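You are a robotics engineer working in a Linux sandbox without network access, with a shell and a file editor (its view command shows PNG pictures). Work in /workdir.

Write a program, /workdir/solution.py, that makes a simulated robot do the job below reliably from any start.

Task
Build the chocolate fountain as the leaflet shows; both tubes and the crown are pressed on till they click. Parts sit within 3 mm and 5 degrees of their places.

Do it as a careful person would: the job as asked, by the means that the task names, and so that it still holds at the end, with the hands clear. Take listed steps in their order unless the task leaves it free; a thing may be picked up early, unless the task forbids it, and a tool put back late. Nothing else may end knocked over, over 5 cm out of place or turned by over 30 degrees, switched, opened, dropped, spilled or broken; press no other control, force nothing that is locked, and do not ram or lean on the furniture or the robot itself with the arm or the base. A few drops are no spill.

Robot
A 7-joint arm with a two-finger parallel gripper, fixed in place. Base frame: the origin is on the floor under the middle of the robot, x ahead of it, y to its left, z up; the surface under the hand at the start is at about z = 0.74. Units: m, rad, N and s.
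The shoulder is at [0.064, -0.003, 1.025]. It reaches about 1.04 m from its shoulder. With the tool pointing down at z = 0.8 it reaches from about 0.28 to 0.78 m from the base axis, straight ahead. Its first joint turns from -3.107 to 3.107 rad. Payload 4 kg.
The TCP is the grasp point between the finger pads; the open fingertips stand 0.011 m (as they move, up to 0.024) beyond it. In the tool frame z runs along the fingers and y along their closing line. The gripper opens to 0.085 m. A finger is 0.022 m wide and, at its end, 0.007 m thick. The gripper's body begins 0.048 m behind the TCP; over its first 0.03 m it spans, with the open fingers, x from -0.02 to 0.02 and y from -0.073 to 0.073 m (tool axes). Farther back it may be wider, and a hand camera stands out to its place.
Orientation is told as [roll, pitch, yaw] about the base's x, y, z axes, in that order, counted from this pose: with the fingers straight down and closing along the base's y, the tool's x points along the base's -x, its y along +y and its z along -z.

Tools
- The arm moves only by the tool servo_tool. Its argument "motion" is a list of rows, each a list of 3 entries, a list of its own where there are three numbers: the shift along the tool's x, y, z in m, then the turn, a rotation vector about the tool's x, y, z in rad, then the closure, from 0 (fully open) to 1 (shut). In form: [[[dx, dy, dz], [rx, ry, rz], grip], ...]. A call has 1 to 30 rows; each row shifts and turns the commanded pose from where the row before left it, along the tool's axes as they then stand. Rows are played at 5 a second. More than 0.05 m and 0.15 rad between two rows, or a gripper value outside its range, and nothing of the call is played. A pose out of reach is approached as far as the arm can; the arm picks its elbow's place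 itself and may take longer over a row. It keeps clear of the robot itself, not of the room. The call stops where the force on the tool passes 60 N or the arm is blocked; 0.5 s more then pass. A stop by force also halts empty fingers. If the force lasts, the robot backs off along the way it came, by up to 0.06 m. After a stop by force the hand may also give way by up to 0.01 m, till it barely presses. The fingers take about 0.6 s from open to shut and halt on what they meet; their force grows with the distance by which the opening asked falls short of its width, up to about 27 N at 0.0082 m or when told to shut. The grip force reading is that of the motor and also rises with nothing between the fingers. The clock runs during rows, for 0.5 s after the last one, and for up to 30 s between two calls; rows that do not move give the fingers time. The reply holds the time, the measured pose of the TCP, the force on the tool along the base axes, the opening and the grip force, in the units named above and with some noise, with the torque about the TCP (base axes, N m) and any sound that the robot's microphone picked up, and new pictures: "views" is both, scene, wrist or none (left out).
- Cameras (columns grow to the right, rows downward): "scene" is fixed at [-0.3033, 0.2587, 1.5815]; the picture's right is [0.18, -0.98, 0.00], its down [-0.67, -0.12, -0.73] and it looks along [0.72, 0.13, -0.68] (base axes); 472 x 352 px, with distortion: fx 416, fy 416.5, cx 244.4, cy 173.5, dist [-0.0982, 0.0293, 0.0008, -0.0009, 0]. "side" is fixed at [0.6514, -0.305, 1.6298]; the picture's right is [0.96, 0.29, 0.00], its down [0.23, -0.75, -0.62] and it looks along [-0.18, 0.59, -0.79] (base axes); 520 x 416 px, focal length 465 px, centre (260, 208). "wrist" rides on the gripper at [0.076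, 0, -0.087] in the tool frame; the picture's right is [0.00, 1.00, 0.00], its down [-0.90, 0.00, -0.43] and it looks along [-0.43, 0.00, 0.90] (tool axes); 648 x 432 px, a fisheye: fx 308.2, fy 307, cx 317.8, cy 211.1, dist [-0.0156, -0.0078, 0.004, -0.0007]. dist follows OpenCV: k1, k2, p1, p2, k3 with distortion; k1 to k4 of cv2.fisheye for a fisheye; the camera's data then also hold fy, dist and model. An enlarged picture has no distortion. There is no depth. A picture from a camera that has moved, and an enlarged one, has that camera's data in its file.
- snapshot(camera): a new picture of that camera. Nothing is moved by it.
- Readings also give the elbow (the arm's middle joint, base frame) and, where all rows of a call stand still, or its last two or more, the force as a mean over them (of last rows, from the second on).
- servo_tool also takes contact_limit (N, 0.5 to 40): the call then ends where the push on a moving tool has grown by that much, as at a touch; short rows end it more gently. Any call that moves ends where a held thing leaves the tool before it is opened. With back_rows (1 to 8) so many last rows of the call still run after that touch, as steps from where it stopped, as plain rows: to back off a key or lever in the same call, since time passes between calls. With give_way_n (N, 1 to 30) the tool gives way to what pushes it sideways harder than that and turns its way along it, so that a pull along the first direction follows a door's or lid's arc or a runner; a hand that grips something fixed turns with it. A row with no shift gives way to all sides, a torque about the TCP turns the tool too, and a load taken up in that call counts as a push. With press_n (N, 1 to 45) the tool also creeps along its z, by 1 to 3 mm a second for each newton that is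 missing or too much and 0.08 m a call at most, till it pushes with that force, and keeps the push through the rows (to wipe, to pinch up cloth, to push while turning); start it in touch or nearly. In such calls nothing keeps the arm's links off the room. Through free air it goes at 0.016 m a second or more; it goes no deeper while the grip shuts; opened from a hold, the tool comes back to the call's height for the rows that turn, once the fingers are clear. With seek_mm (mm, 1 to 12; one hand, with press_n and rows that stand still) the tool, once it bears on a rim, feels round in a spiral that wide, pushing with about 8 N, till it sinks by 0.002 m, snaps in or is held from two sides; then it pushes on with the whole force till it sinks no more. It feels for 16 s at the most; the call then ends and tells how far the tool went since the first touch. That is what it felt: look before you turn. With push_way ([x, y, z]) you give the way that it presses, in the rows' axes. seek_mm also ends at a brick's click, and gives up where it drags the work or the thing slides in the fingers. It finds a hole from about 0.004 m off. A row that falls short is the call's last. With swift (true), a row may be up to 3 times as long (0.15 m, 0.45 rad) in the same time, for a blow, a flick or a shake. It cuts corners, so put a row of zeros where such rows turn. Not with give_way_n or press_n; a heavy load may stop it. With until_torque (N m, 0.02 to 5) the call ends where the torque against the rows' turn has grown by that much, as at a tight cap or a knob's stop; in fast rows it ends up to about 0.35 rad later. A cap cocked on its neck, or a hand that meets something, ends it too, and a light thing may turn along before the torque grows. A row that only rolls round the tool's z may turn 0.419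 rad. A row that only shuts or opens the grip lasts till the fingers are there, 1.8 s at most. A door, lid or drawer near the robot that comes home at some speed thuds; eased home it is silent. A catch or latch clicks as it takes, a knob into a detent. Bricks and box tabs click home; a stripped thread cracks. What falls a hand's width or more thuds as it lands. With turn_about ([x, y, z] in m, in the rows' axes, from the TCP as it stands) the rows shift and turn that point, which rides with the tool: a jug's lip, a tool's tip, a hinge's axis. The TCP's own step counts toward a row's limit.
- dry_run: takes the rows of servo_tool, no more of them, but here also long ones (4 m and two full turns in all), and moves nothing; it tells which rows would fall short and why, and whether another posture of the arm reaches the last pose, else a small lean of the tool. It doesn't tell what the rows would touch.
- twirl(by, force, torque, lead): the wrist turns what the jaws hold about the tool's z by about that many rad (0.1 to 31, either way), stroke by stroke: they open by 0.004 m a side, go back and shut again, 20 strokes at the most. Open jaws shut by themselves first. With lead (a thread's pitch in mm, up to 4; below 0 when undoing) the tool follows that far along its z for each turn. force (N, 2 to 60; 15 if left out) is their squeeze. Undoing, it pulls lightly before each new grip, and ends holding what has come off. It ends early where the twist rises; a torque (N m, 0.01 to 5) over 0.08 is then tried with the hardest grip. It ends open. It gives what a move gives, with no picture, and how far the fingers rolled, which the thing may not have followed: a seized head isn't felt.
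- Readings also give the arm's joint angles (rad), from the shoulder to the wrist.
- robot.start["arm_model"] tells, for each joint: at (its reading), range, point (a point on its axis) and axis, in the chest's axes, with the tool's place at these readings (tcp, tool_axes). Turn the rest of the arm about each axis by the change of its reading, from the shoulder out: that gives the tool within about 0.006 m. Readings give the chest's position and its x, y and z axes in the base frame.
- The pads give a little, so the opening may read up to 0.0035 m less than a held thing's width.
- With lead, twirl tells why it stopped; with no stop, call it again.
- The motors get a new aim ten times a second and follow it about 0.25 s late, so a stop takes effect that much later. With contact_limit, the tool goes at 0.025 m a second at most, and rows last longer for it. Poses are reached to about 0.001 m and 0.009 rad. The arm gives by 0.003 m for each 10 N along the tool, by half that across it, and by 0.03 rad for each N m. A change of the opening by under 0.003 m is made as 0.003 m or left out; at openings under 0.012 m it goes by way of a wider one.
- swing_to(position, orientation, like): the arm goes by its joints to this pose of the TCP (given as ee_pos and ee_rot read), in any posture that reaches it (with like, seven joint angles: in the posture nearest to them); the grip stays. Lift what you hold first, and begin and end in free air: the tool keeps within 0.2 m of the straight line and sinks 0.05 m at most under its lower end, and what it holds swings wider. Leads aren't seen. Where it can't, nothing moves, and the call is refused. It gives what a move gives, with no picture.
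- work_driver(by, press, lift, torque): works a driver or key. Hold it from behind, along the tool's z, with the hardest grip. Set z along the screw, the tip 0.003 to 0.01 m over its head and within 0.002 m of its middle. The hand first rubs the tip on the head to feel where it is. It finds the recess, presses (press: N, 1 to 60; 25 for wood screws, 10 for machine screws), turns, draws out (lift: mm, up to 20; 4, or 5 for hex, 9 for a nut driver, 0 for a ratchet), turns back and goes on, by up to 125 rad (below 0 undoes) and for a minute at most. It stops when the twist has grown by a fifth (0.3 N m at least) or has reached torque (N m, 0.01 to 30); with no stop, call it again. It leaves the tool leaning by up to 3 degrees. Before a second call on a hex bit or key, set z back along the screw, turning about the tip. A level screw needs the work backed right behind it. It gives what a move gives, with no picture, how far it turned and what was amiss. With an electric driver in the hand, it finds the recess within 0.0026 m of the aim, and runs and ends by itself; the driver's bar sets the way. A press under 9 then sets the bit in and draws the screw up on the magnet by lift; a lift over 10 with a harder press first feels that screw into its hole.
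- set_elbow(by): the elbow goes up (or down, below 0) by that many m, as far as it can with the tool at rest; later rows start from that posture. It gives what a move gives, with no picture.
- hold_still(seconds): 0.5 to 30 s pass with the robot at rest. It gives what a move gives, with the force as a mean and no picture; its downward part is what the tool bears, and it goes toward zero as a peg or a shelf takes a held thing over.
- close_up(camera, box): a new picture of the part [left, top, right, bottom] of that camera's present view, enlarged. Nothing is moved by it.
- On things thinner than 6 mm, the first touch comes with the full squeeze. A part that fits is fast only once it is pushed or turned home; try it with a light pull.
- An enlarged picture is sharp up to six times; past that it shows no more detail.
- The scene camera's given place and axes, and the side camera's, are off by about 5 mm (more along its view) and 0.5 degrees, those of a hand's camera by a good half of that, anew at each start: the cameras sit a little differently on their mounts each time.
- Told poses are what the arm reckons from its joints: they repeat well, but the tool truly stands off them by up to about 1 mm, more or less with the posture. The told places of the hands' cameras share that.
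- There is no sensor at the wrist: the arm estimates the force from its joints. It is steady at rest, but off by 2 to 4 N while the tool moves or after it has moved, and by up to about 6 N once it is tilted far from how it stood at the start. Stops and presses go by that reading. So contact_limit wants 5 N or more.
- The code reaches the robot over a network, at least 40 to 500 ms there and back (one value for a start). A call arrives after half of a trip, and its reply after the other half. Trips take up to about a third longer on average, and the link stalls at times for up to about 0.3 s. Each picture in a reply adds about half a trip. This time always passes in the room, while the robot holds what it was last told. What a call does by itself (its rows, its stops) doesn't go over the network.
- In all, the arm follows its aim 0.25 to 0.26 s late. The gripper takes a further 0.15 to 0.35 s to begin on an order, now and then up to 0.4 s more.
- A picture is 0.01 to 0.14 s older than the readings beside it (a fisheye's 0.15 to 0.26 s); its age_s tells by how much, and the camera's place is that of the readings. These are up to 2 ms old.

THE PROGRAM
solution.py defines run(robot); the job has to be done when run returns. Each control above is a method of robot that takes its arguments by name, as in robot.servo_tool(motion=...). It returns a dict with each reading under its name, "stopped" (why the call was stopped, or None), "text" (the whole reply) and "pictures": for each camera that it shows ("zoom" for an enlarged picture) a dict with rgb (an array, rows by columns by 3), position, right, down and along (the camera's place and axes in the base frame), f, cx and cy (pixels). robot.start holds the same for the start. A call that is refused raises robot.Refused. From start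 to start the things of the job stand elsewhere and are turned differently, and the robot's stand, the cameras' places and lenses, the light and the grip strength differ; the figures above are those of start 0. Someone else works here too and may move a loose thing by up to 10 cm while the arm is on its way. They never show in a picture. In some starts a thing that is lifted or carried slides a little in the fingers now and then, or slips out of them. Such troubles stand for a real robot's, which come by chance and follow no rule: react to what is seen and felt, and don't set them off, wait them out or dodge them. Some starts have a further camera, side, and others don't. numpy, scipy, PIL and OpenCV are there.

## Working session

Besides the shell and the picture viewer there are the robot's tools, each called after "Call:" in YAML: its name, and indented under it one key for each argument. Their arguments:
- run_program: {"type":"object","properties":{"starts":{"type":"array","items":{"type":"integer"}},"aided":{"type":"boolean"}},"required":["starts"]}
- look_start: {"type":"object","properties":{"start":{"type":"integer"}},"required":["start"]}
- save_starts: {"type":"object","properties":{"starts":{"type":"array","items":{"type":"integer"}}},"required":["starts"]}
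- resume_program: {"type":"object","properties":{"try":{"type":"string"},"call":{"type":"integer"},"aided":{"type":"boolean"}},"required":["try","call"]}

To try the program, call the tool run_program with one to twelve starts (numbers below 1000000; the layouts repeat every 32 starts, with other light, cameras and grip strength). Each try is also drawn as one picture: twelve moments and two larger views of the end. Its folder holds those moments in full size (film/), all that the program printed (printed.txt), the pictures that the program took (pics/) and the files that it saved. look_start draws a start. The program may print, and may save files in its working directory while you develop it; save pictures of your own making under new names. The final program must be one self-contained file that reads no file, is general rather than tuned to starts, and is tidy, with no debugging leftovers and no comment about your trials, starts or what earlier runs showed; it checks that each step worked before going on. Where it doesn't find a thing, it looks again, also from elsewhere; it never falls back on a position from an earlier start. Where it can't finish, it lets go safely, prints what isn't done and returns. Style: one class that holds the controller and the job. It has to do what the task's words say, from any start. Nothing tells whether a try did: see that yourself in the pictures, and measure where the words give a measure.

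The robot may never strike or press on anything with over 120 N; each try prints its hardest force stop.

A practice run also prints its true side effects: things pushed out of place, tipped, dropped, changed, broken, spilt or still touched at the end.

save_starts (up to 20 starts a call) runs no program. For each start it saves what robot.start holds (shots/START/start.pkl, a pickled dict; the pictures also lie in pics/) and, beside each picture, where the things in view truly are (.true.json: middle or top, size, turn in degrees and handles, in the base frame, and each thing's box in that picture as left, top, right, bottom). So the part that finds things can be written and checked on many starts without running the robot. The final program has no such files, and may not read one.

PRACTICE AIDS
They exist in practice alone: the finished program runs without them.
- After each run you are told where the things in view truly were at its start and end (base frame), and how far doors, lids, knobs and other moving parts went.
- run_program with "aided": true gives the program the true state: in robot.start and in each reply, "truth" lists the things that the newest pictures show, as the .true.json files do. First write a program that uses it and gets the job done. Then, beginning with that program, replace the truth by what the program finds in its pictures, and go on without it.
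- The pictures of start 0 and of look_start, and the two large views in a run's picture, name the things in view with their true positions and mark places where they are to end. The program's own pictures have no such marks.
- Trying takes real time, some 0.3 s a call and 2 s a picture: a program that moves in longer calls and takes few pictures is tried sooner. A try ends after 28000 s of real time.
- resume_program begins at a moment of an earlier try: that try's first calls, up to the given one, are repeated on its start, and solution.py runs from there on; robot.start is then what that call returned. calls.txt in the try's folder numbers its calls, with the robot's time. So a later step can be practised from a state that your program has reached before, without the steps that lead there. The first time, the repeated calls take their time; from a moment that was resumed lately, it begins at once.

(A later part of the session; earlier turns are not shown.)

```bash
cd /workdir && cat dev/p3_vision.py
```

```text
# ---------------------------------------------------------------- pictures

def camera_pose(picture):
    pose = shift(picture['position'])
    pose[:3, :3] = Rotation.from_matrix(np.column_stack([picture[k] for k in ('right', 'down', 'along')])).as_matrix()
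    return pose


def make_view(picture, mount):
    """A picture with its lens, its corrected pose and its colour gradients."""
    fisheye = picture.get('model') == 'fisheye'
    rgb = cv2.GaussianBlur(np.asarray(picture['rgb'], np.float32), (0, 0), 0.7 if fisheye else 1.2)
    down, right = np.gradient(rgb, axis=(0, 1))
    tensor = np.dstack([(a * b).sum(axis=2) for a, b in ((right, right), (right, down), (down, down))])
    grain = max(np.sqrt(np.median(tensor[..., 0] + tensor[..., 2])), 0.4)
    return SimpleNamespace(pose=camera_pose(picture) @ mount, rgb=rgb, tensor=tensor / np.float32(grain ** 2),
                           focal=np.array([picture['f'], picture.get('fy') or picture['f']]),
                           centre=np.array([picture['cx'], picture['cy']]), size=np.array(rgb.shape[1::-1]),
                           lens=picture['dist'] if fisheye else None)


def project(view, points):
    ray = (points - view.pose[:3, 3]) @ view.pose[:3, :3]
    if view.lens is None:
        return ray[..., :2] / np.maximum(ray[..., 2:], 1e-3) * view.focal + view.centre
    off = norm(ray[..., :2]) + 1e-12
    angle = np.arctan2(off, ray[..., 2])
    angle = angle * np.polyval([*view.lens[::-1], 1], np.minimum(angle, 1.2) ** 2)
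    return ray[..., :2] * (angle / off)[..., None] * view.focal + view.centre


def in_frame(view, pixels):
    inside = ((pixels > 2) & (pixels < view.size - 3)).all(axis=-1)
    return inside if view.lens is None else inside & (norm((pixels - view.centre) / view.focal) < 1.0)


def sample(image, pixels):
    return cv2.remap(image, pixels.astype(np.float32), None, cv2.INTER_LINEAR)


def silhouette(view, points):
    return cv2.convexHull(np.int32(np.rint(project(view, points))))


def open_area(view, clouds):
    """A mask of the picture that is 1 where none of the convex clouds is in the way."""
    pixels = np.dstack(np.meshgrid(*map(np.arange, view.size)))
    area = np.float32(in_frame(view, pixels))
    for cloud in clouds:
        cv2.fillConvexPoly(area, silhouette(view, cloud), 0)
    return cv2.erode(area, np.ones((9, 9)))


def blot_out(view, points, directions):
    """Takes edges that are accounted for out of the view's open area."""
    strokes = project(view, points[:, None] + np.array([[-0.004], [0.004]]) * directions[:, None])
    cv2.polylines(view.open, list(np.int32(np.rint(strokes))), False, 0, 4)


def find_edges(view, points, directions, reach):
    """Looks across each model edge; gives the normals, the strength of the edges met and their offsets."""
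    pixels = project(view, points)
    along = project(view, points + 1e-4 * directions) - pixels
    u, v = (along / (norm(along)[:, None] + 1e-12)).T
    normals = np.column_stack([-v, u])
    offsets = np.arange(-reach, reach + 1.0)
    xx, xy, yy = sample(view.tensor, pixels[:, None] + offsets[:, None] * normals[:, None]).transpose(2, 1, 0)
    across = np.maximum(xx * v * v - 2 * xy * u * v + yy * u * u, 0)
    strength = np.maximum(np.sqrt(across) - 2 * np.sqrt(np.maximum(xx + yy - across, 0)) - 0.5, 0).T
    across = np.sqrt(across).T
    left, right = np.roll(across, 1, axis=1), np.roll(across, -1, axis=1)
    peak = (across > left) & (across >= right)
    peak[:, [0, -1]] = False
    offsets = offsets + peak * (right - left) / (2 * np.maximum(2 * across - left - right, 1e-6))
    return normals, peak * strength / (strength + 1.5), offsets


def slopes(view, points, normals, pivot, freedom):
    """How far each edge moves across itself in the picture for each of the allowed twists."""
    moves = freedom[:, None, :3] + np.cross(freedom[:, None, 3:], points - pivot)
    return ((project(view, points + 1e-3 * moves) - project(view, points)) * normals).sum(axis=-1).T * 1e3


def match(view, shown, pose, pivot, freedom):
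    """Moves a model till its edges lie on the picture's.

    shown(pose) gives the model's visible edges. The rows of freedom are the twists about the pivot by which
    the pose may be off. Gives the pose, a score, how many edges showed and from where. The score is the share of
    the edges that were met, as a geometric mean over two directions, so that one straight edge counts for little.
    """
    random = np.random.default_rng(0)
    state = np.zeros(len(freedom))
    prior = np.eye(len(freedom))
    width, rounds = np.inf, 0
    while rounds < 4:
        points, directions = shown(twisted(pose, state @ freedom, pivot))
        if len(points) < 16:
            return SimpleNamespace(pose=pose, score=0.0, count=0, eye=view.pose[:3, 3])
        normals, strength, offsets = find_edges(view, points, directions, 4)
        slope = slopes(view, points, normals, pivot, freedom)
        width = min(width / 2.2, np.sqrt((slope ** 2).sum(axis=1).mean()))
        if width > 1:
            reach, blur = int(2.5 * width) + 3, int(width / 5) * 2 + 3
            strength = find_edges(view, points, directions, reach)[1]
            strength = uniform_filter1d(maximum_filter1d(strength, blur), blur)
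            spread = inv(slope.T @ slope / (len(points) * width ** 2) + prior)
            steps = random.multivariate_normal(0 * state, spread, 300 * len(state))
            steps[0] = 0
            column = np.clip(np.rint(steps @ slope.T) + reach, 0, 2 * reach).astype(int)
            worth = strength[np.arange(len(points)), column].mean(axis=1) - 0.002 * norm(state + steps) ** 2
            state = state + steps[worth.argmax()]
            continue
        rounds += 1
        pull = strength * np.exp(-(offsets / (3.0 - 0.4 * rounds)) ** 2)
        pick = np.arange(len(points)), pull.argmax(axis=1)
        weight = pull[pick] * 40 / len(points)
        spread = inv(slope.T @ (slope * weight[:, None]) + prior)
        state = state + spread @ (slope.T @ (weight * offsets[pick]) - state)
    met, whole = (np.linalg.det(normals.T * weights @ normals) for weights in (pull[pick], 1))
    return SimpleNamespace(pose=twisted(pose, state @ freedom, pivot), score=np.sqrt(max(met, 0) / (whole + 1)),
                           count=len(points), eye=view.pose[:3, 3])


def merit(fit):
    """A fit's score, lessened where few of its edges showed."""
    return fit.score * min(fit.count / 100, 1)


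def freedom(x=0.0, y=0.0, z=0.0, roll=0.0, pitch=0.0, yaw=0.0, frame=np.eye(4)):
    """Twists along and about a frame's axes, in mm and degrees."""
    sizes = np.array([x * MM, y * MM, z * MM, roll * DEG, pitch * DEG, yaw * DEG])
    return (np.diag(sizes) @ np.kron(np.eye(2), frame[:3, :3].T))[sizes > 0]


def solve_mount(cameras, spots, height):
    """The camera's true seat, from one point of known height as seen from several told camera poses.

    Gives the correction to the told pose, the point and the largest miss.
    """
    rows, values = [np.diag([0.1, 0.1, 0.1, 0.04, 0.04, 0.04, 0, 0, 0.5])], [np.r_[np.zeros(8), 0.5 * height]]
    for camera, spot in zip(cameras, spots):
        axes, seen = camera[:3, :3], carry(inv(camera), spot[None])[0]
        rows.append(np.hstack([axes, axes @ np.cross(np.eye(3), seen).T, -np.eye(3)]))
        values.append(-spot)
    rows, values = np.vstack(rows), np.concatenate(values)
    result = np.linalg.lstsq(rows, values, rcond=None)[0]
    return shift(result[:3]) @ turn(result[3:6]), result[6:], np.abs(rows @ result - values)[9:].max()


def plan_view(view, centre, cell, reach=0.45):
    """The picture laid out on a level square round the centre: the square's points, their colours and which are seen."""
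    steps = np.arange(-int(reach / cell), int(reach / cell) + 1) * cell
    points = centre + steps[:, None] * X + steps[:, None, None] * Y
    pixels = project(view, points)
    return points, sample(view.rgb, pixels), sample(view.open, pixels) > 0.5


def under(view, height):
    return np.r_[view.pose[:2, 3], height]


def edge_field(rgb, seen, faint=6):
    """The edges as complex numbers of size up to 1, at twice the angle of their normals."""
    down, right = np.gradient(rgb, axis=(0, 1))
    field = ((right + 1j * down) ** 2).sum(axis=2)
    return field * seen / (np.abs(field) + faint)


def ring_votes(view, part, floor):
    """How well a circle of the part's size fits the picture's edges at each point of the table."""
    cell = 0.0016
    points, rgb, seen = plan_view(view, under(view, TABLE + floor + part.ring[1] * MM), cell)
    field = edge_field(rgb, seen)
    steps = np.arange(-int(part.ring[0] * MM / cell) - 3, int(part.ring[0] * MM / cell) + 4) * cell
    offset = steps + 1j * steps[:, None]
    kernel = np.exp(-((np.abs(offset) - part.ring[0] * MM) / 0.002) ** 2)
    kernel = kernel / kernel.sum() * np.exp(2j * np.angle(offset))
    votes = sum(cv2.filter2D(np.float32(f), -1, np.float32(k))
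                for f, k in ((field.real, kernel.real), (field.imag, kernel.imag)))
    return points, votes


def tint_votes(view, part, tilt):
    """How much a patch of the part's outline stands out in its colour, at each point of the table."""
    cell, size = 0.003, 71
    points, rgb, seen = plan_view(view, under(view, middle(part, resting(part, (0, 0), tilt))[2]), cell)
    tint = np.log(rgb + 8) @ np.float32(part.tint)
    tint = np.clip(tint - np.median(tint[seen]), 0, 0.5) * seen
    votes = []
    for yaw in np.arange(0, 180, 15 if np.sin(tilt) > 0.5 else 180) * DEG:
        corners = np.int32(np.rint(carry(resting(part, (0, 0), tilt, yaw), part.cloud)[:, :2] / cell)) + size // 2
        inside = cv2.fillConvexPoly(np.zeros((size, size), np.float32), cv2.convexHull(corners), 1)
        around = cv2.dilate(inside, np.ones((7, 7))) - inside
        votes.append(cv2.filter2D(tint, -1, inside / inside.sum() - around / around.sum()))
    return points, np.max(votes, axis=0)


def plain_tilts(part):
    """The tilts at which a part is told from afar: by its colour at any rest, by its circle only where that is level."""
    return [tilt * DEG for tilt in part.rests if part.tint or tilt % 180 == 0]


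def hints(view, part, floor=0.0):
    """Places on the table where the picture hints at the part, the likeliest first."""
    found = []
    for tilt in plain_tilts(part) if part.tint else [0]:
        points, votes = ring_votes(view, part, floor) if part.tint is None else tint_votes(view, part, tilt)
        peaks = (votes == maximum_filter(votes, 15)) & (votes > (0.55 if part.tint is None else 0.1))
        found += zip(votes[peaks], points[peaks])
    return [point for _, point in sorted(found, key=lambda entry: -entry[0])]


def attitudes(view, part, spot):
    """The part at the spot in every attitude: each pose, with the points and directions of its outline."""
    eye, size = view.pose[:3, 3], np.hypot(part.radius, part.height / 2)
    sight = eye - spot
    frame = shift(spot) @ turn(Z, np.arctan2(sight[1], sight[0])) @ turn(Y, np.arccos(sight[2] / norm(sight)))
    for lean in np.linspace(0, np.pi, int(np.pi * size / 0.008)):
        pose = frame @ turn(Y, lean) @ shift(-part.height / 2 * Z)
        points, directions = outline(part, pose, eye)
        pick = np.linspace(0, len(points) - 1, 90).astype(int)
        spins = np.linspace(0, 2 * np.pi, 1 + int(2 * np.pi * size * np.sin(lean) / 0.005), endpoint=False)
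        for move in frame @ turn(Z, spins) @ inv(frame):
            yield move @ pose, carry(move, points[pick]), directions[pick] @ move[:3, :3].T


def best_shifts(view, part, spot, reach):
    """For each attitude of the part, the votes and the pose that suit the picture best, level with the spot."""
    cell, bins, eye = 0.001, 12, view.pose[:3, 3]
    points, rgb, seen = plan_view(view, spot, cell, reach + 0.11)
    field, half = edge_field(rgb, seen, faint=60), int(reach / cell)
    answers = [np.float32((field * np.exp(-2j * np.pi * index / bins)).real.clip(0) ** 2) for index in range(bins)]
    answers = [cv2.dilate(answer, np.ones((3, 3))) for answer in answers]
    answers = np.array([cv2.blur(answer, (3, 3)) - 0.7 * cv2.blur(answer, (15, 15)) for answer in answers])
    windows = sliding_window_view(answers, (2 * half + 1,) * 2, axis=(1, 2))[..., ::2, ::2]
    for pose, edges, directions in attitudes(view, part, spot):
        rays = np.array([edges, edges + 1e-4 * directions]) - eye
        here, ahead = (eye + rays * (spot[2] - eye[2]) / rays[..., 2:] - points[0, 0]) @ [1, 1j, 0] / cell
        index = np.rint(np.angle(1j * (ahead - here)) * bins / np.pi).astype(int) % bins
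        row, column = np.clip(np.rint([here.imag, here.real]).astype(int) - half, 0, windows.shape[1] - 1)
        votes = windows[index, row, column].mean(axis=0)
        row, column = np.unravel_index(votes.argmax(), votes.shape)
        yield votes.max(), shift(np.array([2 * column - half, 2 * row - half, 0]) * cell) @ pose


def leaflet_pose(view):
    """The pose at which the leaflet's front is most clearly brighter than what lies around it."""
    foot, ridge = np.array([-0.0965, 0, 0]), 0.265 * Z
    rim = [(foot + y * Y, np.array([0.02, 0, 0.02]), -0.02 * X) for y in np.linspace(-0.18, 0.18, 9)]
    rim += [(foot + (ridge - foot) * t + 0.21 * side, -0.02 * side, 0.02 * side)
            for t in np.linspace(0.1, 0.7, 5) for side in (Y, -Y)]
    probes = np.array([[point + inward, point + outward] for point, inward, outward in rim]).reshape(-1, 3)
    image = np.log(cv2.GaussianBlur(cv2.dilate(view.rgb, np.ones((3, 3))).sum(axis=2), (0, 0), 3) + 20)
    centre = np.array([np.arctan2(*view.pose[1::-1, 3]), 0.9, 0])
    for span in ([1.2, 0.3, 0.8], [0.1, 0.06, 0.2]):
        trials = centre + np.random.default_rng(0).uniform(-1, 1, (20000, 3)) * span
        poses = turn(Z, trials[:, 0]) @ shift(trials[:, 1:2] * X + TABLE * Z) @ turn(Z, trials[:, 2])
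        pixels = project(view, carry(poses, probes))
        light, seen = sample(image, pixels), sample(view.open, pixels)
        votes = (np.clip(light[:, ::2] - light[:, 1::2], -0.4, 0.4) * seen[:, ::2] * seen[:, 1::2]).sum(axis=1)
        centre = trials[votes.argmax()]
    return poses[votes.argmax()]
```

```bash
cd /workdir && sed -n 1,480p dev/p4_job.py
```

```text
# ---------------------------------------------------------------- grips

HAND_MARGINS = np.array([1, 2, 2, 1, 2, 2, 3, 6, 6, 6, 6]) * MM  # the least room for each box of the hand
HAND_COMFORT = np.array([4, 6, 5, 4, 6, 5, 10, 25, 25, 25, 25]) * MM  # the further room that is worth having
GRIPS = [(0.016, 0.009, 0.0), (0.007, 0.009, 0.8), (0.007, 0.005, 1.6)]  # spare opening, depth past the axis, cost
SWING = np.array([0.8, 0.6, 1.0, 0.9, 1.2, 0.9, 2.2])  # the most that each joint turns in one swing
LOOKOUTS = [(0, 0.62), (-30, 0.55), (35, 0.55), (0, 0.36), (-22, 0.8), (32, 0.38), (-32, 0.38), (20, 0.78),
            (60, 0.55), (-60, 0.55)]  # bearing in degrees from the base's, and distance
FOUND = {RED: 0.35, CREAM: 0.35, WOOD: 0.5, None: 0.42}  # the share of its edges by which a part is known, by tint
STILL_THERE = 0.22  # the share that is enough where the part is expected
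HEAD_BEARING, HEAD_HEIGHT = 1.42, 1.395  # beyond this bearing, the forearm has to stay under the robot's head
WINDOW = 0.07  # how far round its middle an enlarged picture is searched for a fallen part
UNSEEN = 55 * DEG  # held at a greater lean, the auger's foot points out of the camera's sight
SPINS = turn(Z, np.arange(0, 360, 10) * DEG)
STANDOFF = 0.09
LIFT = 0.06
TOUCH = 7  # N
TUBE_PUSH, CROWN_PUSH = 40, 16  # N, at the most
SOCKET_PLAY = 10 * DEG  # how far the auger turns either way on its pin
ATTEMPTS = 12


def require(condition, trouble):
    if not condition:
        raise RuntimeError(trouble)


def grip_pose(band, lean, depth):
    """The tool's pose in a part's frame, leaning from the way that the band is open to, with the pads on the band."""
    inner, outer, width = np.array(band) * MM
    sin, cos, length = np.sin(lean), np.cos(lean), abs(outer - inner)
    across = 0.008 * sin if length < 0.022 else 0.0
    room = length / 2 - (0.011 - abs(across)) * abs(sin)
    along = fingertip(width) - min(depth, room / max(cos, 0.01))
    return (shift((inner + outer) / 2 * Z) @ turn(Y, np.pi * (outer < inner) - lean) @ turn(X, np.pi)
            @ shift([across, 0, -along]))


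def seat_pose(part, base):
    return base @ shift(part.seat * MM * Z)


def upright(pose):
    return pose[2, 2] > 0.9


class FountainBuilder:
    """Finds the parts, then takes them one by one and seats them on the base."""

    def __init__(self, robot):
        self.robot = robot
        self.read(robot.start)
        model = robot.start['arm_model']
        points = np.array(model['point'] + [model['tcp']]) @ robot.start['chest axes'] + robot.start['chest position']
        self.shoulder = np.r_[points[0, :2], points[1, 2]]
        self.links = norm(np.diff(points[[1, 3, 5, 7]], axis=0))
        self.limits = np.array(model['range'])
        self.lens = make_view(robot.start['pictures']['wrist'], np.eye(4))
        self.camera = inv(self.tool) @ self.lens.pose
        self.mount = np.eye(4)
        self.aim = self.tool
        self.closure = 0.0
        self.heading = min(self.bearing(self.tool[:3, 3]), HEAD_BEARING - 0.4)
        self.things = {part.name: part for part in (BASE, STAND, LEAFLET, *STEPS)}
        self.places = {}
        self.leaflet_score = 0.4
        self.last_seen = {}
        self.unvisited = []
        self.surveys = 0
        self.strictness = 1.0
        self.vacated = []
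        self.built = []
        self.held = None
        self.grip = None
        self.band = None
        self.origin = None
        self.opening = 0.0
        self.snaps = 0
        self.pops = 0
        self.pin_yaw = None
        self.auger_is_loose = False

    # ------------------------------------------------------------ moving

    def read(self, reply):
        self.reply = reply
        self.tool = (shift(reply['ee_pos']) @ turn(Rotation.from_euler('xyz', reply['ee_rot']).as_rotvec())
                     @ turn(Y, np.pi))
        self.joints = np.array(reply['joint angles'])
        self.gap = reply['finger_gap']
        return reply

    def listen(self, reply):
        """Counts the joints that click home and those that come loose again."""
        self.snaps += str(reply.get('heard')).count('snap')
        self.pops += str(reply.get('heard')).count('pop')
        return reply

    def act(self, control, **arguments):
        """Runs one control and notices if the held part has left the fingers."""
        reply = self.read(self.listen(control(**arguments)))
        if self.held and reply['stopped']:
            self.read(self.listen(self.robot.hold_still(seconds=0.5)))
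        if self.held and self.gap < self.band[2] * MM * 0.6:
            part, self.held, self.aim = self.held, None, self.tool
            self.lose(part, self.tool[:3, 3])
            raise RuntimeError(f'the {part.name} slipped out of the fingers')
        return reply

    def pause(self, seconds=0.5):
        return self.act(self.robot.hold_still, seconds=seconds)

    def set_gap(self, gap):
        self.closure = float(np.clip(1 - gap / 0.085, 0, 1))
        self.act(self.robot.servo_tool, motion=[[[0, 0, 0], [0, 0, 0], self.closure]] * 4)

    def glide(self, target, step=0.015, **options):
        """Moves the tool straight to the target; tells whether it got there without a stop."""
        way = inv(self.aim) @ target
        count = int(max(norm(way[:3, 3]) / step, norm(rotvec(way)) / 0.08)) + 1
        twist = rotvec(way) / count
        rows = [[(way[:3, 3] @ turn(twist, index)[:3, :3] / count).tolist(), twist.tolist(), self.closure]
                for index in range(count)]
        for first in range(0, count, 30):
            stopped = self.act(self.robot.servo_tool, motion=rows[first:first + 30], **options)['stopped']
            self.aim = self.tool if stopped else target
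            if stopped:
                return False
        return True

    def nudge(self, way, step=0.015, **options):
        return self.glide(shift(way) @ self.aim, step, **options)

    def settle_at(self, target, focus=0 * Z):
        """Takes out what is left of the way to a target close by, as measured at a point of the tool frame."""
        for _ in range(5):
            miss = carry(target, focus[None])[0] - carry(self.tool, focus[None])[0]
            if norm(rotvec(inv(self.tool) @ target)) > 0.014:
                self.glide(target @ inv(self.tool) @ self.aim, step=0.004)
            elif norm(miss * [1, 1, 0.5]) > 0.45 * MM:
                self.nudge(0.7 * miss, step=0.004)
            else:
                return

    def bearing(self, point):
        return np.arctan2(point[1] - self.shoulder[1], point[0] - self.shoulder[0])

    def forward(self, joints):
        """Tool poses for joint angles."""
        pose = shift(self.shoulder)
        for index, axis in enumerate((Z, Y, -Z, Y, -Z, Y, -Z)):
            pose = pose @ turn(axis, joints[..., index])
            if index % 2:
                pose = pose @ shift(self.links[index // 2] * Z)
        return pose @ turn(Z, np.pi)

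    def inverse(self, tools):
        """Joint angles, elbow up, for tool poses."""
        upper, lower, hand = self.links
        wrist = tools[..., :3, 3] - hand * tools[..., :3, 2] - self.shoulder
        elbow = np.arccos(np.clip((norm(wrist) ** 2 - upper ** 2 - lower ** 2) / (2 * upper * lower), -1, 1))
        swing = np.arctan2(wrist[..., 1], wrist[..., 0])
        lift = (np.arctan2(norm(wrist[..., :2]), wrist[..., 2])
                - np.arctan2(lower * np.sin(elbow), upper + lower * np.cos(elbow)))
        rest = turn(Y, -lift - elbow) @ turn(Z, -swing) @ tools
        return np.stack([swing, lift, 0 * lift, elbow, -np.arctan2(rest[..., 1, 2], rest[..., 0, 2]),
                         np.arccos(np.clip(rest[..., 2, 2], -1, 1)), np.arctan2(rest[..., 2, 1], rest[..., 2, 0])], -1)

    def meets_head(self, joints):
        forearm = (self.shoulder[2] + self.links[0] * np.cos(joints[..., 1])
                   + self.links[1] / 2 * np.cos(joints[..., 1] + joints[..., 3]))
        return (joints[..., 0] > HEAD_BEARING) & (forearm > HEAD_HEIGHT)

    def strain(self, paths):
        """How awkward each path of tool poses is for the arm; infinite where it cannot follow."""
        joints = self.inverse(paths)
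        slack = np.minimum(joints - self.limits[:, 0], self.limits[:, 1] - joints)
        slack[..., 1::2] = np.minimum(slack[..., 1::2], joints[..., 1::2] - [-0.4, 0.25, 0.1])
        slack = slack.min(axis=(-1, -2))
        jump = np.abs(np.diff(joints, axis=-2, prepend=joints[..., :1, :])).max(axis=(-1, -2))
        cost = 4 * np.maximum(0.4 - slack, 0) + 0.1 * np.abs(joints[..., [4, 6]]).max(axis=-2).sum(axis=-1) + 0.5 * jump
        return np.where((slack > 0.08) & (jump < 1.0) & ~self.meets_head(joints).any(axis=-1), cost, np.inf)

    def obstacles(self, without=()):
        clouds = [carry(pose, self.things[name].cloud) for name, pose in self.places.items() if name not in without]
        return np.vstack([PEDESTAL + self.shoulder, *clouds])

    def room(self, tool, gap, points, load=None):
        """The distance from each box of the hand, and from a load (part, grip), to the table and the points."""
        boxes = hand_boxes(gap)
        near = carry(inv(tool), points[norm(points - tool[:3, 3] + 0.1 * tool[:3, 2]) < 0.3])
        outside = np.maximum(np.maximum(boxes[:, :1] - near, near - boxes[:, 1:]), 0)
        room = np.minimum(np.sqrt((outside ** 2).sum(axis=-1).min(axis=1, initial=1)),
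                          (boxes * tool[2, :3]).min(axis=1).sum(axis=1) + tool[2, 3] - TABLE)
        if load:
            part, grip = load
            near = carry(inv(grip), near)
            outside = [norm(near[:, :2]) - part.radius, np.abs(near[:, 2] - part.height / 2) - part.height / 2]
            room = np.r_[room, min(np.hypot(*np.maximum(outside, 0)).min(initial=1),
                                   clearance(part, tool @ grip))]
        return room

    def crowding(self, path, gap, points):
        """How close the hand comes to things along a path; infinite where it would touch."""
        room = np.ones(len(HAND_MARGINS))
        for tool in path:
            room = np.minimum(room, self.room(tool, gap, points) - HAND_MARGINS)
            if room.min() < 0:
                return np.inf
        return 0.5 * ((1 - np.minimum(room / HAND_COMFORT, 1)) ** 2).sum()

    def easiest(self, paths, gap, points):
        """The cost and index of the best of several paths."""
        strain = self.strain(paths)
        best = np.inf, None
        for index in np.argsort(strain):
            if strain[index] >= best[0]:
                break
            best = min(best, (strain[index] + self.crowding(paths[index], gap, points), index), key=lambda b: b[0])
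        return best

    def route(self, goal):
        """Postures that lead to the goal posture with the arm raised over what is in the way, if there are any."""
        points, load, start = self.obstacles(), self.load(), self.joints
        margins = [0.7 * self.room(self.forward(end), self.gap, points, load).min() for end in (start, goal)]
        raised = 0.12 * np.eye(7)[1]
        for first, second in sorted(np.ndindex(7, 7), key=lambda pair: max(pair) + sum(pair)):
            corners = [start, start - first * raised, goal - second * raised, goal]
            if (first and self.meets_head(corners[1])) or (second and self.meets_head(corners[2])):
                continue
            tools = self.forward(np.vstack([np.linspace(a, b, 2 + int(np.abs(b - a).max() / 0.05))
                                            for a, b in zip(corners, corners[1:])]))
            needed = np.min([margin + 0.25 * norm(tools[:, :3, 3] - end[:3, 3])
                             for margin, end in zip(margins, tools[[0, -1]])], axis=0, initial=0.035)
            if all(self.room(tool, self.gap, points, load).min() >= need for tool, need in zip(tools, needed)):
                return [a + (b - a) * share for a, b in zip(corners, corners[1:])
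                        for share in np.linspace(0, 1, 1 + int(np.ceil((np.abs(b - a) / SWING).max())))[1:]]
        return None

    def travel(self, target):
        """Swings through free air to the target, rising first where there is no other way."""
        goal = self.inverse(target)
        stops = self.route(goal)
        while stops is None:
            require(self.tool[2, 3] < TABLE + 0.36 and self.nudge(0.07 * Z), 'there is no free way for the arm')
            stops = self.route(goal)
        for joints in stops[:-1]:
            self.swing(self.forward(joints), joints)
        self.swing(target, goal)
        self.pause()

    def swing(self, target, joints):
        """Swings by the joints to the target, or steers the tool along that way where the swing is refused."""
        angles = Rotation.from_matrix((target @ turn(Y, np.pi))[:3, :3]).as_euler('xyz')
        try:
            arrived = not self.act(self.robot.swing_to, position=target[:3, 3].tolist(),
                                   orientation=angles.tolist(), like=joints.tolist())['stopped']
            self.aim = target if arrived else self.tool
        except self.robot.Refused:
            way = self.forward(np.linspace(self.joints, joints, 2 + int(np.abs(joints - self.joints).max() / 0.3)))
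            arrived = all(self.glide(pose, step=0.03) for pose in [*way[1:-1], target])
        require(arrived, 'the arm was stopped on its way')

    # ------------------------------------------------------------ seeing

    def view_from(self, tool):
        return SimpleNamespace(**{**vars(self.lens), 'pose': tool @ self.camera @ self.mount})

    def blinds(self):
        """The hand and its load as convex clouds."""
        clouds = list(box_corners(hand_boxes(self.gap)[:7]))
        if self.held:
            clouds.append(carry(self.grip, self.held.cloud))
        return [carry(self.tool, cloud) for cloud in clouds]

    def snapshot(self):
        """The hand camera's view, with a mask of what the hand and its load leave open."""
        view = make_view(self.listen(self.robot.snapshot(camera='wrist'))['pictures']['wrist'], self.mount)
        view.open = open_area(view, self.blinds())
        return view

    def zoom(self, points):
        """An enlarged picture of the points."""
        view = self.view_from(self.tool)
        pixels = project(view, points)
        low, high = pixels.min(axis=0), pixels.max(axis=0)
        half = np.clip((high - low).max() / 2, 54, 200)
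        centre = np.clip((low + high) / 2, half, view.size - half)
        box = np.rint([*(centre - half), *(centre + half)]).astype(int).tolist()
        return make_view(self.listen(self.robot.close_up(camera='wrist', box=box))['pictures']['zoom'], self.mount)

    def zoom_on(self, part, pose, margin=0.015):
        cloud = carry(pose, part.cloud)
        return self.zoom(np.vstack([cloud + margin * way for way in (X, -X, Y, -Y)]))

    def visible(self, view, tool, part, pose):
        """The part's edges that are in the picture and hidden neither by the hand, its load nor the fountain."""
        eye = view.pose[:3, 3]
        points, directions = outline(part, pose, eye)
        keep = in_frame(view, project(view, points))
        keep &= ~behind(hand_boxes(self.gap)[:8], carry(inv(tool), points), carry(inv(tool), eye[None])[0])
        others = [(self.held, tool @ self.grip)] if self.held else []
        if BASE.name in self.places and part is not self.held and norm((self.places[BASE.name] - pose)[:2, 3]) < 0.12:
            others += [(other, self.places[other.name]) for other in (BASE, *self.built)]
        raised = points + 0.002 * (eye - points) / norm(eye - points)[:, None]
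        for other, place in others:
            if other is not part:
                keep &= ~covered(other, carry(inv(place), raised), carry(inv(place), eye[None])[0])
        return points[keep], directions[keep]

    def fit(self, view, part, pose, play, pivot=None):
        return match(view, lambda moved: self.visible(view, self.tool, part, moved), pose,
                     middle(part, pose) if pivot is None else pivot, play)

    def fit_freely(self, view, part, pose, eye, doubt):
        """Fits a part that may lie any way, and whose distance from the eye is unsure by the doubt."""
        sight = middle(part, pose) - eye
        play = [freedom(2, 2, 2, 4, 4, frame=pose), np.r_[doubt * sight / norm(sight), 0 * Z]]
        if part.flight:
            play.append(np.r_[pose[:3, 2] * part.flight[3] * MM / 9, pose[:3, 2] * 40 * DEG])
        return self.fit(view, part, pose, np.vstack(play))

    def fit_twins(self, view, part, pose, eye, doubt):
        """The best free fit from the pose or, if clearly better, from one of its twins."""
        fits = [self.fit_freely(view, part, twin, eye, doubt) for twin in twins(part, pose)]
        return max(fits, key=lambda fit: merit(fit) * (1.08 if fit is fits[0] else 1))

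    def fit_at_rest(self, view, part, pose, reach=5.0):
        """Fits a part that rests near the pose, on the table or on something else."""
        if part is AUGER or not is_resting(part, pose):
            return self.fit_twins(view, part, pose, view.pose[:3, 3], 0.003)
        lying = abs(pose[2, 2]) < 0.9
        return self.fit(view, part, on_table(part, pose), freedom(reach, reach, 1.5, yaw=8 * (lying or part is STAND)))

    def identify(self, view, place, tint):
        """The loose part of this colour that fits best where the place is seen, with its fit."""
        sight = (place - view.pose[:3, 3]) / (place[2] - view.pose[2, 3]) * (tint is not None)
        fits = []
        for part in (BASE, STAND, *STEPS):
            if part.tint == tint and part not in self.built:
                for tilt in plain_tilts(part):
                    spot = place + sight * (middle(part, resting(part, place, tilt))[2] - place[2])
                    yaws = range(0, 360, 20) if np.sin(tilt) > 0.5 else range(0, 90, 15) if part is STAND else [0]
                    fits += [(part, self.fit_at_rest(view, part, resting(part, spot, tilt, yaw * DEG), 7.0))
                             for yaw in yaws]
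        return max(fits, key=lambda entry: merit(entry[1]))

    def missing(self):
        """The things to be looked for on the table; the auger is found with its stand."""
        return [part for part in (BASE, STAND, *STEPS)
                if part.name not in self.places and all(part is not other for other in (AUGER, self.held, *self.built))]

    def taken(self, view, place):
        """Whether the place, as seen in the view, lies on a thing that is known."""
        spot = project(view, place)
        for name, pose in self.places.items():
            if cv2.pointPolygonTest(silhouette(view, carry(pose, self.things[name].cloud)), spot.tolist(), False) > 0:
                return True
        return False

    def is_near(self, place):
        """Whether a place is within the arm's reach and near enough to the base to hold one of its parts."""
        base = self.places.get(BASE.name, shift(place))
        return 0.22 < norm(place[:2]) < 1.1 and norm(place[:2] - base[:2, 3]) < 0.75

    def search(self, view):
        """Looks closely at whatever hints at a missing part in the present view."""
        found = self.fit(view, LEAFLET, leaflet_pose(view), freedom(15, 15, 2, yaw=4))
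        if found.score > self.leaflet_score and found.count > 40:
            self.leaflet_score = found.score
            self.note(LEAFLET, found.pose)
        tried = []
        for wanted in self.missing():
            begun = wanted is BASE and self.built
            places = [place for place in (hints(view, BASIN, BASE_TOP) if begun else hints(view, wanted))
                      if self.is_near(place) and not self.taken(view, place)]
            for place in places[:5]:
                if wanted.name in self.places or self.taken(view, place) or any(
                        tint == wanted.tint and norm(project(view, place) - pixel) < 8 for tint, pixel in tried):
                    continue
                if begun:
                    self.note(BASE, shift(place))
                    self.check_fountain(FOUND[RED] * self.strictness)
                elif wanted.tint or self.identify(view, place, None)[1].score > 0.28:
                    tried.append((wanted.tint, project(view, place)))
                    close = self.zoom(place + circle(max(wanted.radius, 0.065) + 0.02, 0, 12))
                    part, found = self.identify(close, place, wanted.tint)
                    if found.score > FOUND[part.tint] * self.strictness:
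                        self.note(part, found.pose)

    def note(self, part, pose):
        """Records where a part is; the fountain moves with its base, and the auger with its stand."""
        if part is BASE:
            pose = shift([*pose[:2, 3], TABLE]) @ turn(Z, self.pin_yaw or 0.0)
            self.places.update({other.name: seat_pose(other, pose) for other in self.built})
            self.heading = self.bearing(pose[:3, 3])
        if part is STAND and not self.auger_is_loose:
            self.places[AUGER.name] = pose @ shift(0.008 * Z)
        self.places[part.name] = pose

    def lose(self, part, place):
        self.last_seen[part.name] = place
        self.unvisited.append(place)

    def forget(self, part):
        """Records that a part is not where it was."""
        self.lose(part, middle(part, self.places.pop(part.name)))
        if part is BASE:
            self.pin_yaw = None
        for thing in self.built if part is BASE else [AUGER] if part is STAND and not self.auger_is_loose else []:
            self.places.pop(thing.name, None)

    def viewpoint(self, place, height):
        """A tool pose, if any, from which the place shows beyond the fingers and what they hold."""
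        ahead = (22 if self.held else 9) * DEG + np.arctan2(self.camera[0, 2], self.camera[2, 2])
        spot = shift([*place[:2], TABLE]) @ turn(Z, self.bearing(place))
        options = [(lean * DEG, up) for lean in (22, 10, 34, 0, 46, -12) for up in (0, 0.05, -0.05, 0.1, -0.1, 0.15)]
        tools = np.array([spot @ shift((height + up) * (Z - np.tan(lean + ahead) * X)) @ turn(Y, -lean)
                          @ turn(X, np.pi) @ shift(-self.camera[:3, 3]) for lean, up in options])
        costs = self.strain(tools[:, None]) + [abs(lean - 22 * DEG) + 6 * abs(up) for lean, up in options]
        points = self.obstacles()
        return next((tool for tool in tools[np.argsort(costs)[:np.isfinite(costs).sum()]]
                     if self.room(tool, self.gap, points, self.load()).min() > 0.04), None)

    def overlook(self, place, height=0.42):
        tool = self.viewpoint(place, height)
        require(tool is not None, 'there is no room to look from')
        self.travel(tool)

    def look_for_missing(self, place):
        if self.missing() and self.bearing(place) < 2.0 and self.viewpoint(place, 0.5) is not None:
            self.overlook(place, 0.5)
            self.search(self.snapshot())

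    def survey(self):
        """Looks over the table, first where something has gone missing, till every part is found."""
        if self.missing() and not self.held:
            self.set_gap(0)
        skew = 10 * np.sin(2.4 * self.surveys)
        self.surveys += 1
        while self.unvisited:
            self.look_for_missing(self.unvisited.pop())
        for angle, distance in LOOKOUTS:
            angle = self.heading + (angle + skew) * DEG
            self.look_for_missing(self.shoulder + distance * np.array([np.cos(angle), np.sin(angle), 0]))

    def sift(self, view):
        """The view without the edges of the hand and of the things that are known."""
        leaflet = [carry(pose, LEAFLET.cloud) for name, pose in self.places.items() if name == LEAFLET.name]
        view.open = open_area(view, self.blinds() + leaflet)
        for name, pose in self.places.items():
            blot_out(view, *self.visible(view, self.tool, self.things[name], pose))
        view.tensor *= view.open[..., None]
        return view

    def guesses(self, part, spot):
        """Fits of the part, lying any way and at any likely height, in an enlarged picture round a spot of the table."""
        size, eye = np.hypot(part.radius, part.height / 2), self.view_from(self.tool).pose[:3, 3]
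        view = self.sift(self.zoom(spot + circle(WINDOW + size, 0, 12)))
        points, votes = self.obstacles(), []
        for height in np.arange(TABLE + 0.013, self.clear_height(), 0.025):
            here = spot + (eye - spot) * (height - spot[2]) / (eye[2] - spot[2])
            if height - size < points[norm((points - here)[:, :2]) < WINDOW + size, 2].max(initial=TABLE):
                votes += best_shifts(view, part, here, WINDOW)
        poses = [pose for _, pose in sorted(votes, key=lambda vote: -vote[0])[:200] if clearance(part, pose) > -0.016]
        fits = sorted((self.fit_freely(view, part, pose, eye, 0.01) for pose in poses[:32]), key=merit, reverse=True)
        return [self.fit_twins(view, part, fit.pose, eye, 0.006) for fit in fits[:5]]

    def is_borne(self, part, pose):
        """Whether a part in this pose lies on the table or against another thing."""
        apart = norm(self.obstacles()[:, None] - carry(pose, part.cloud)[::3]).min()
        return -0.006 < clearance(part, pose) and min(apart - 0.006, clearance(part, pose)) < 0.006

    def confirm(self, part, fits):
        """Looks from the side at fits that lie close together; gives the merit and the pose of those that hold."""
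        eye, spot = fits[0].eye, middle(part, fits[0].pose)
        tool = self.viewpoint(spot + 0.1 * np.cross(Z, spot / norm(spot)), spot[2] - TABLE + 0.3)
        if tool is None:
```

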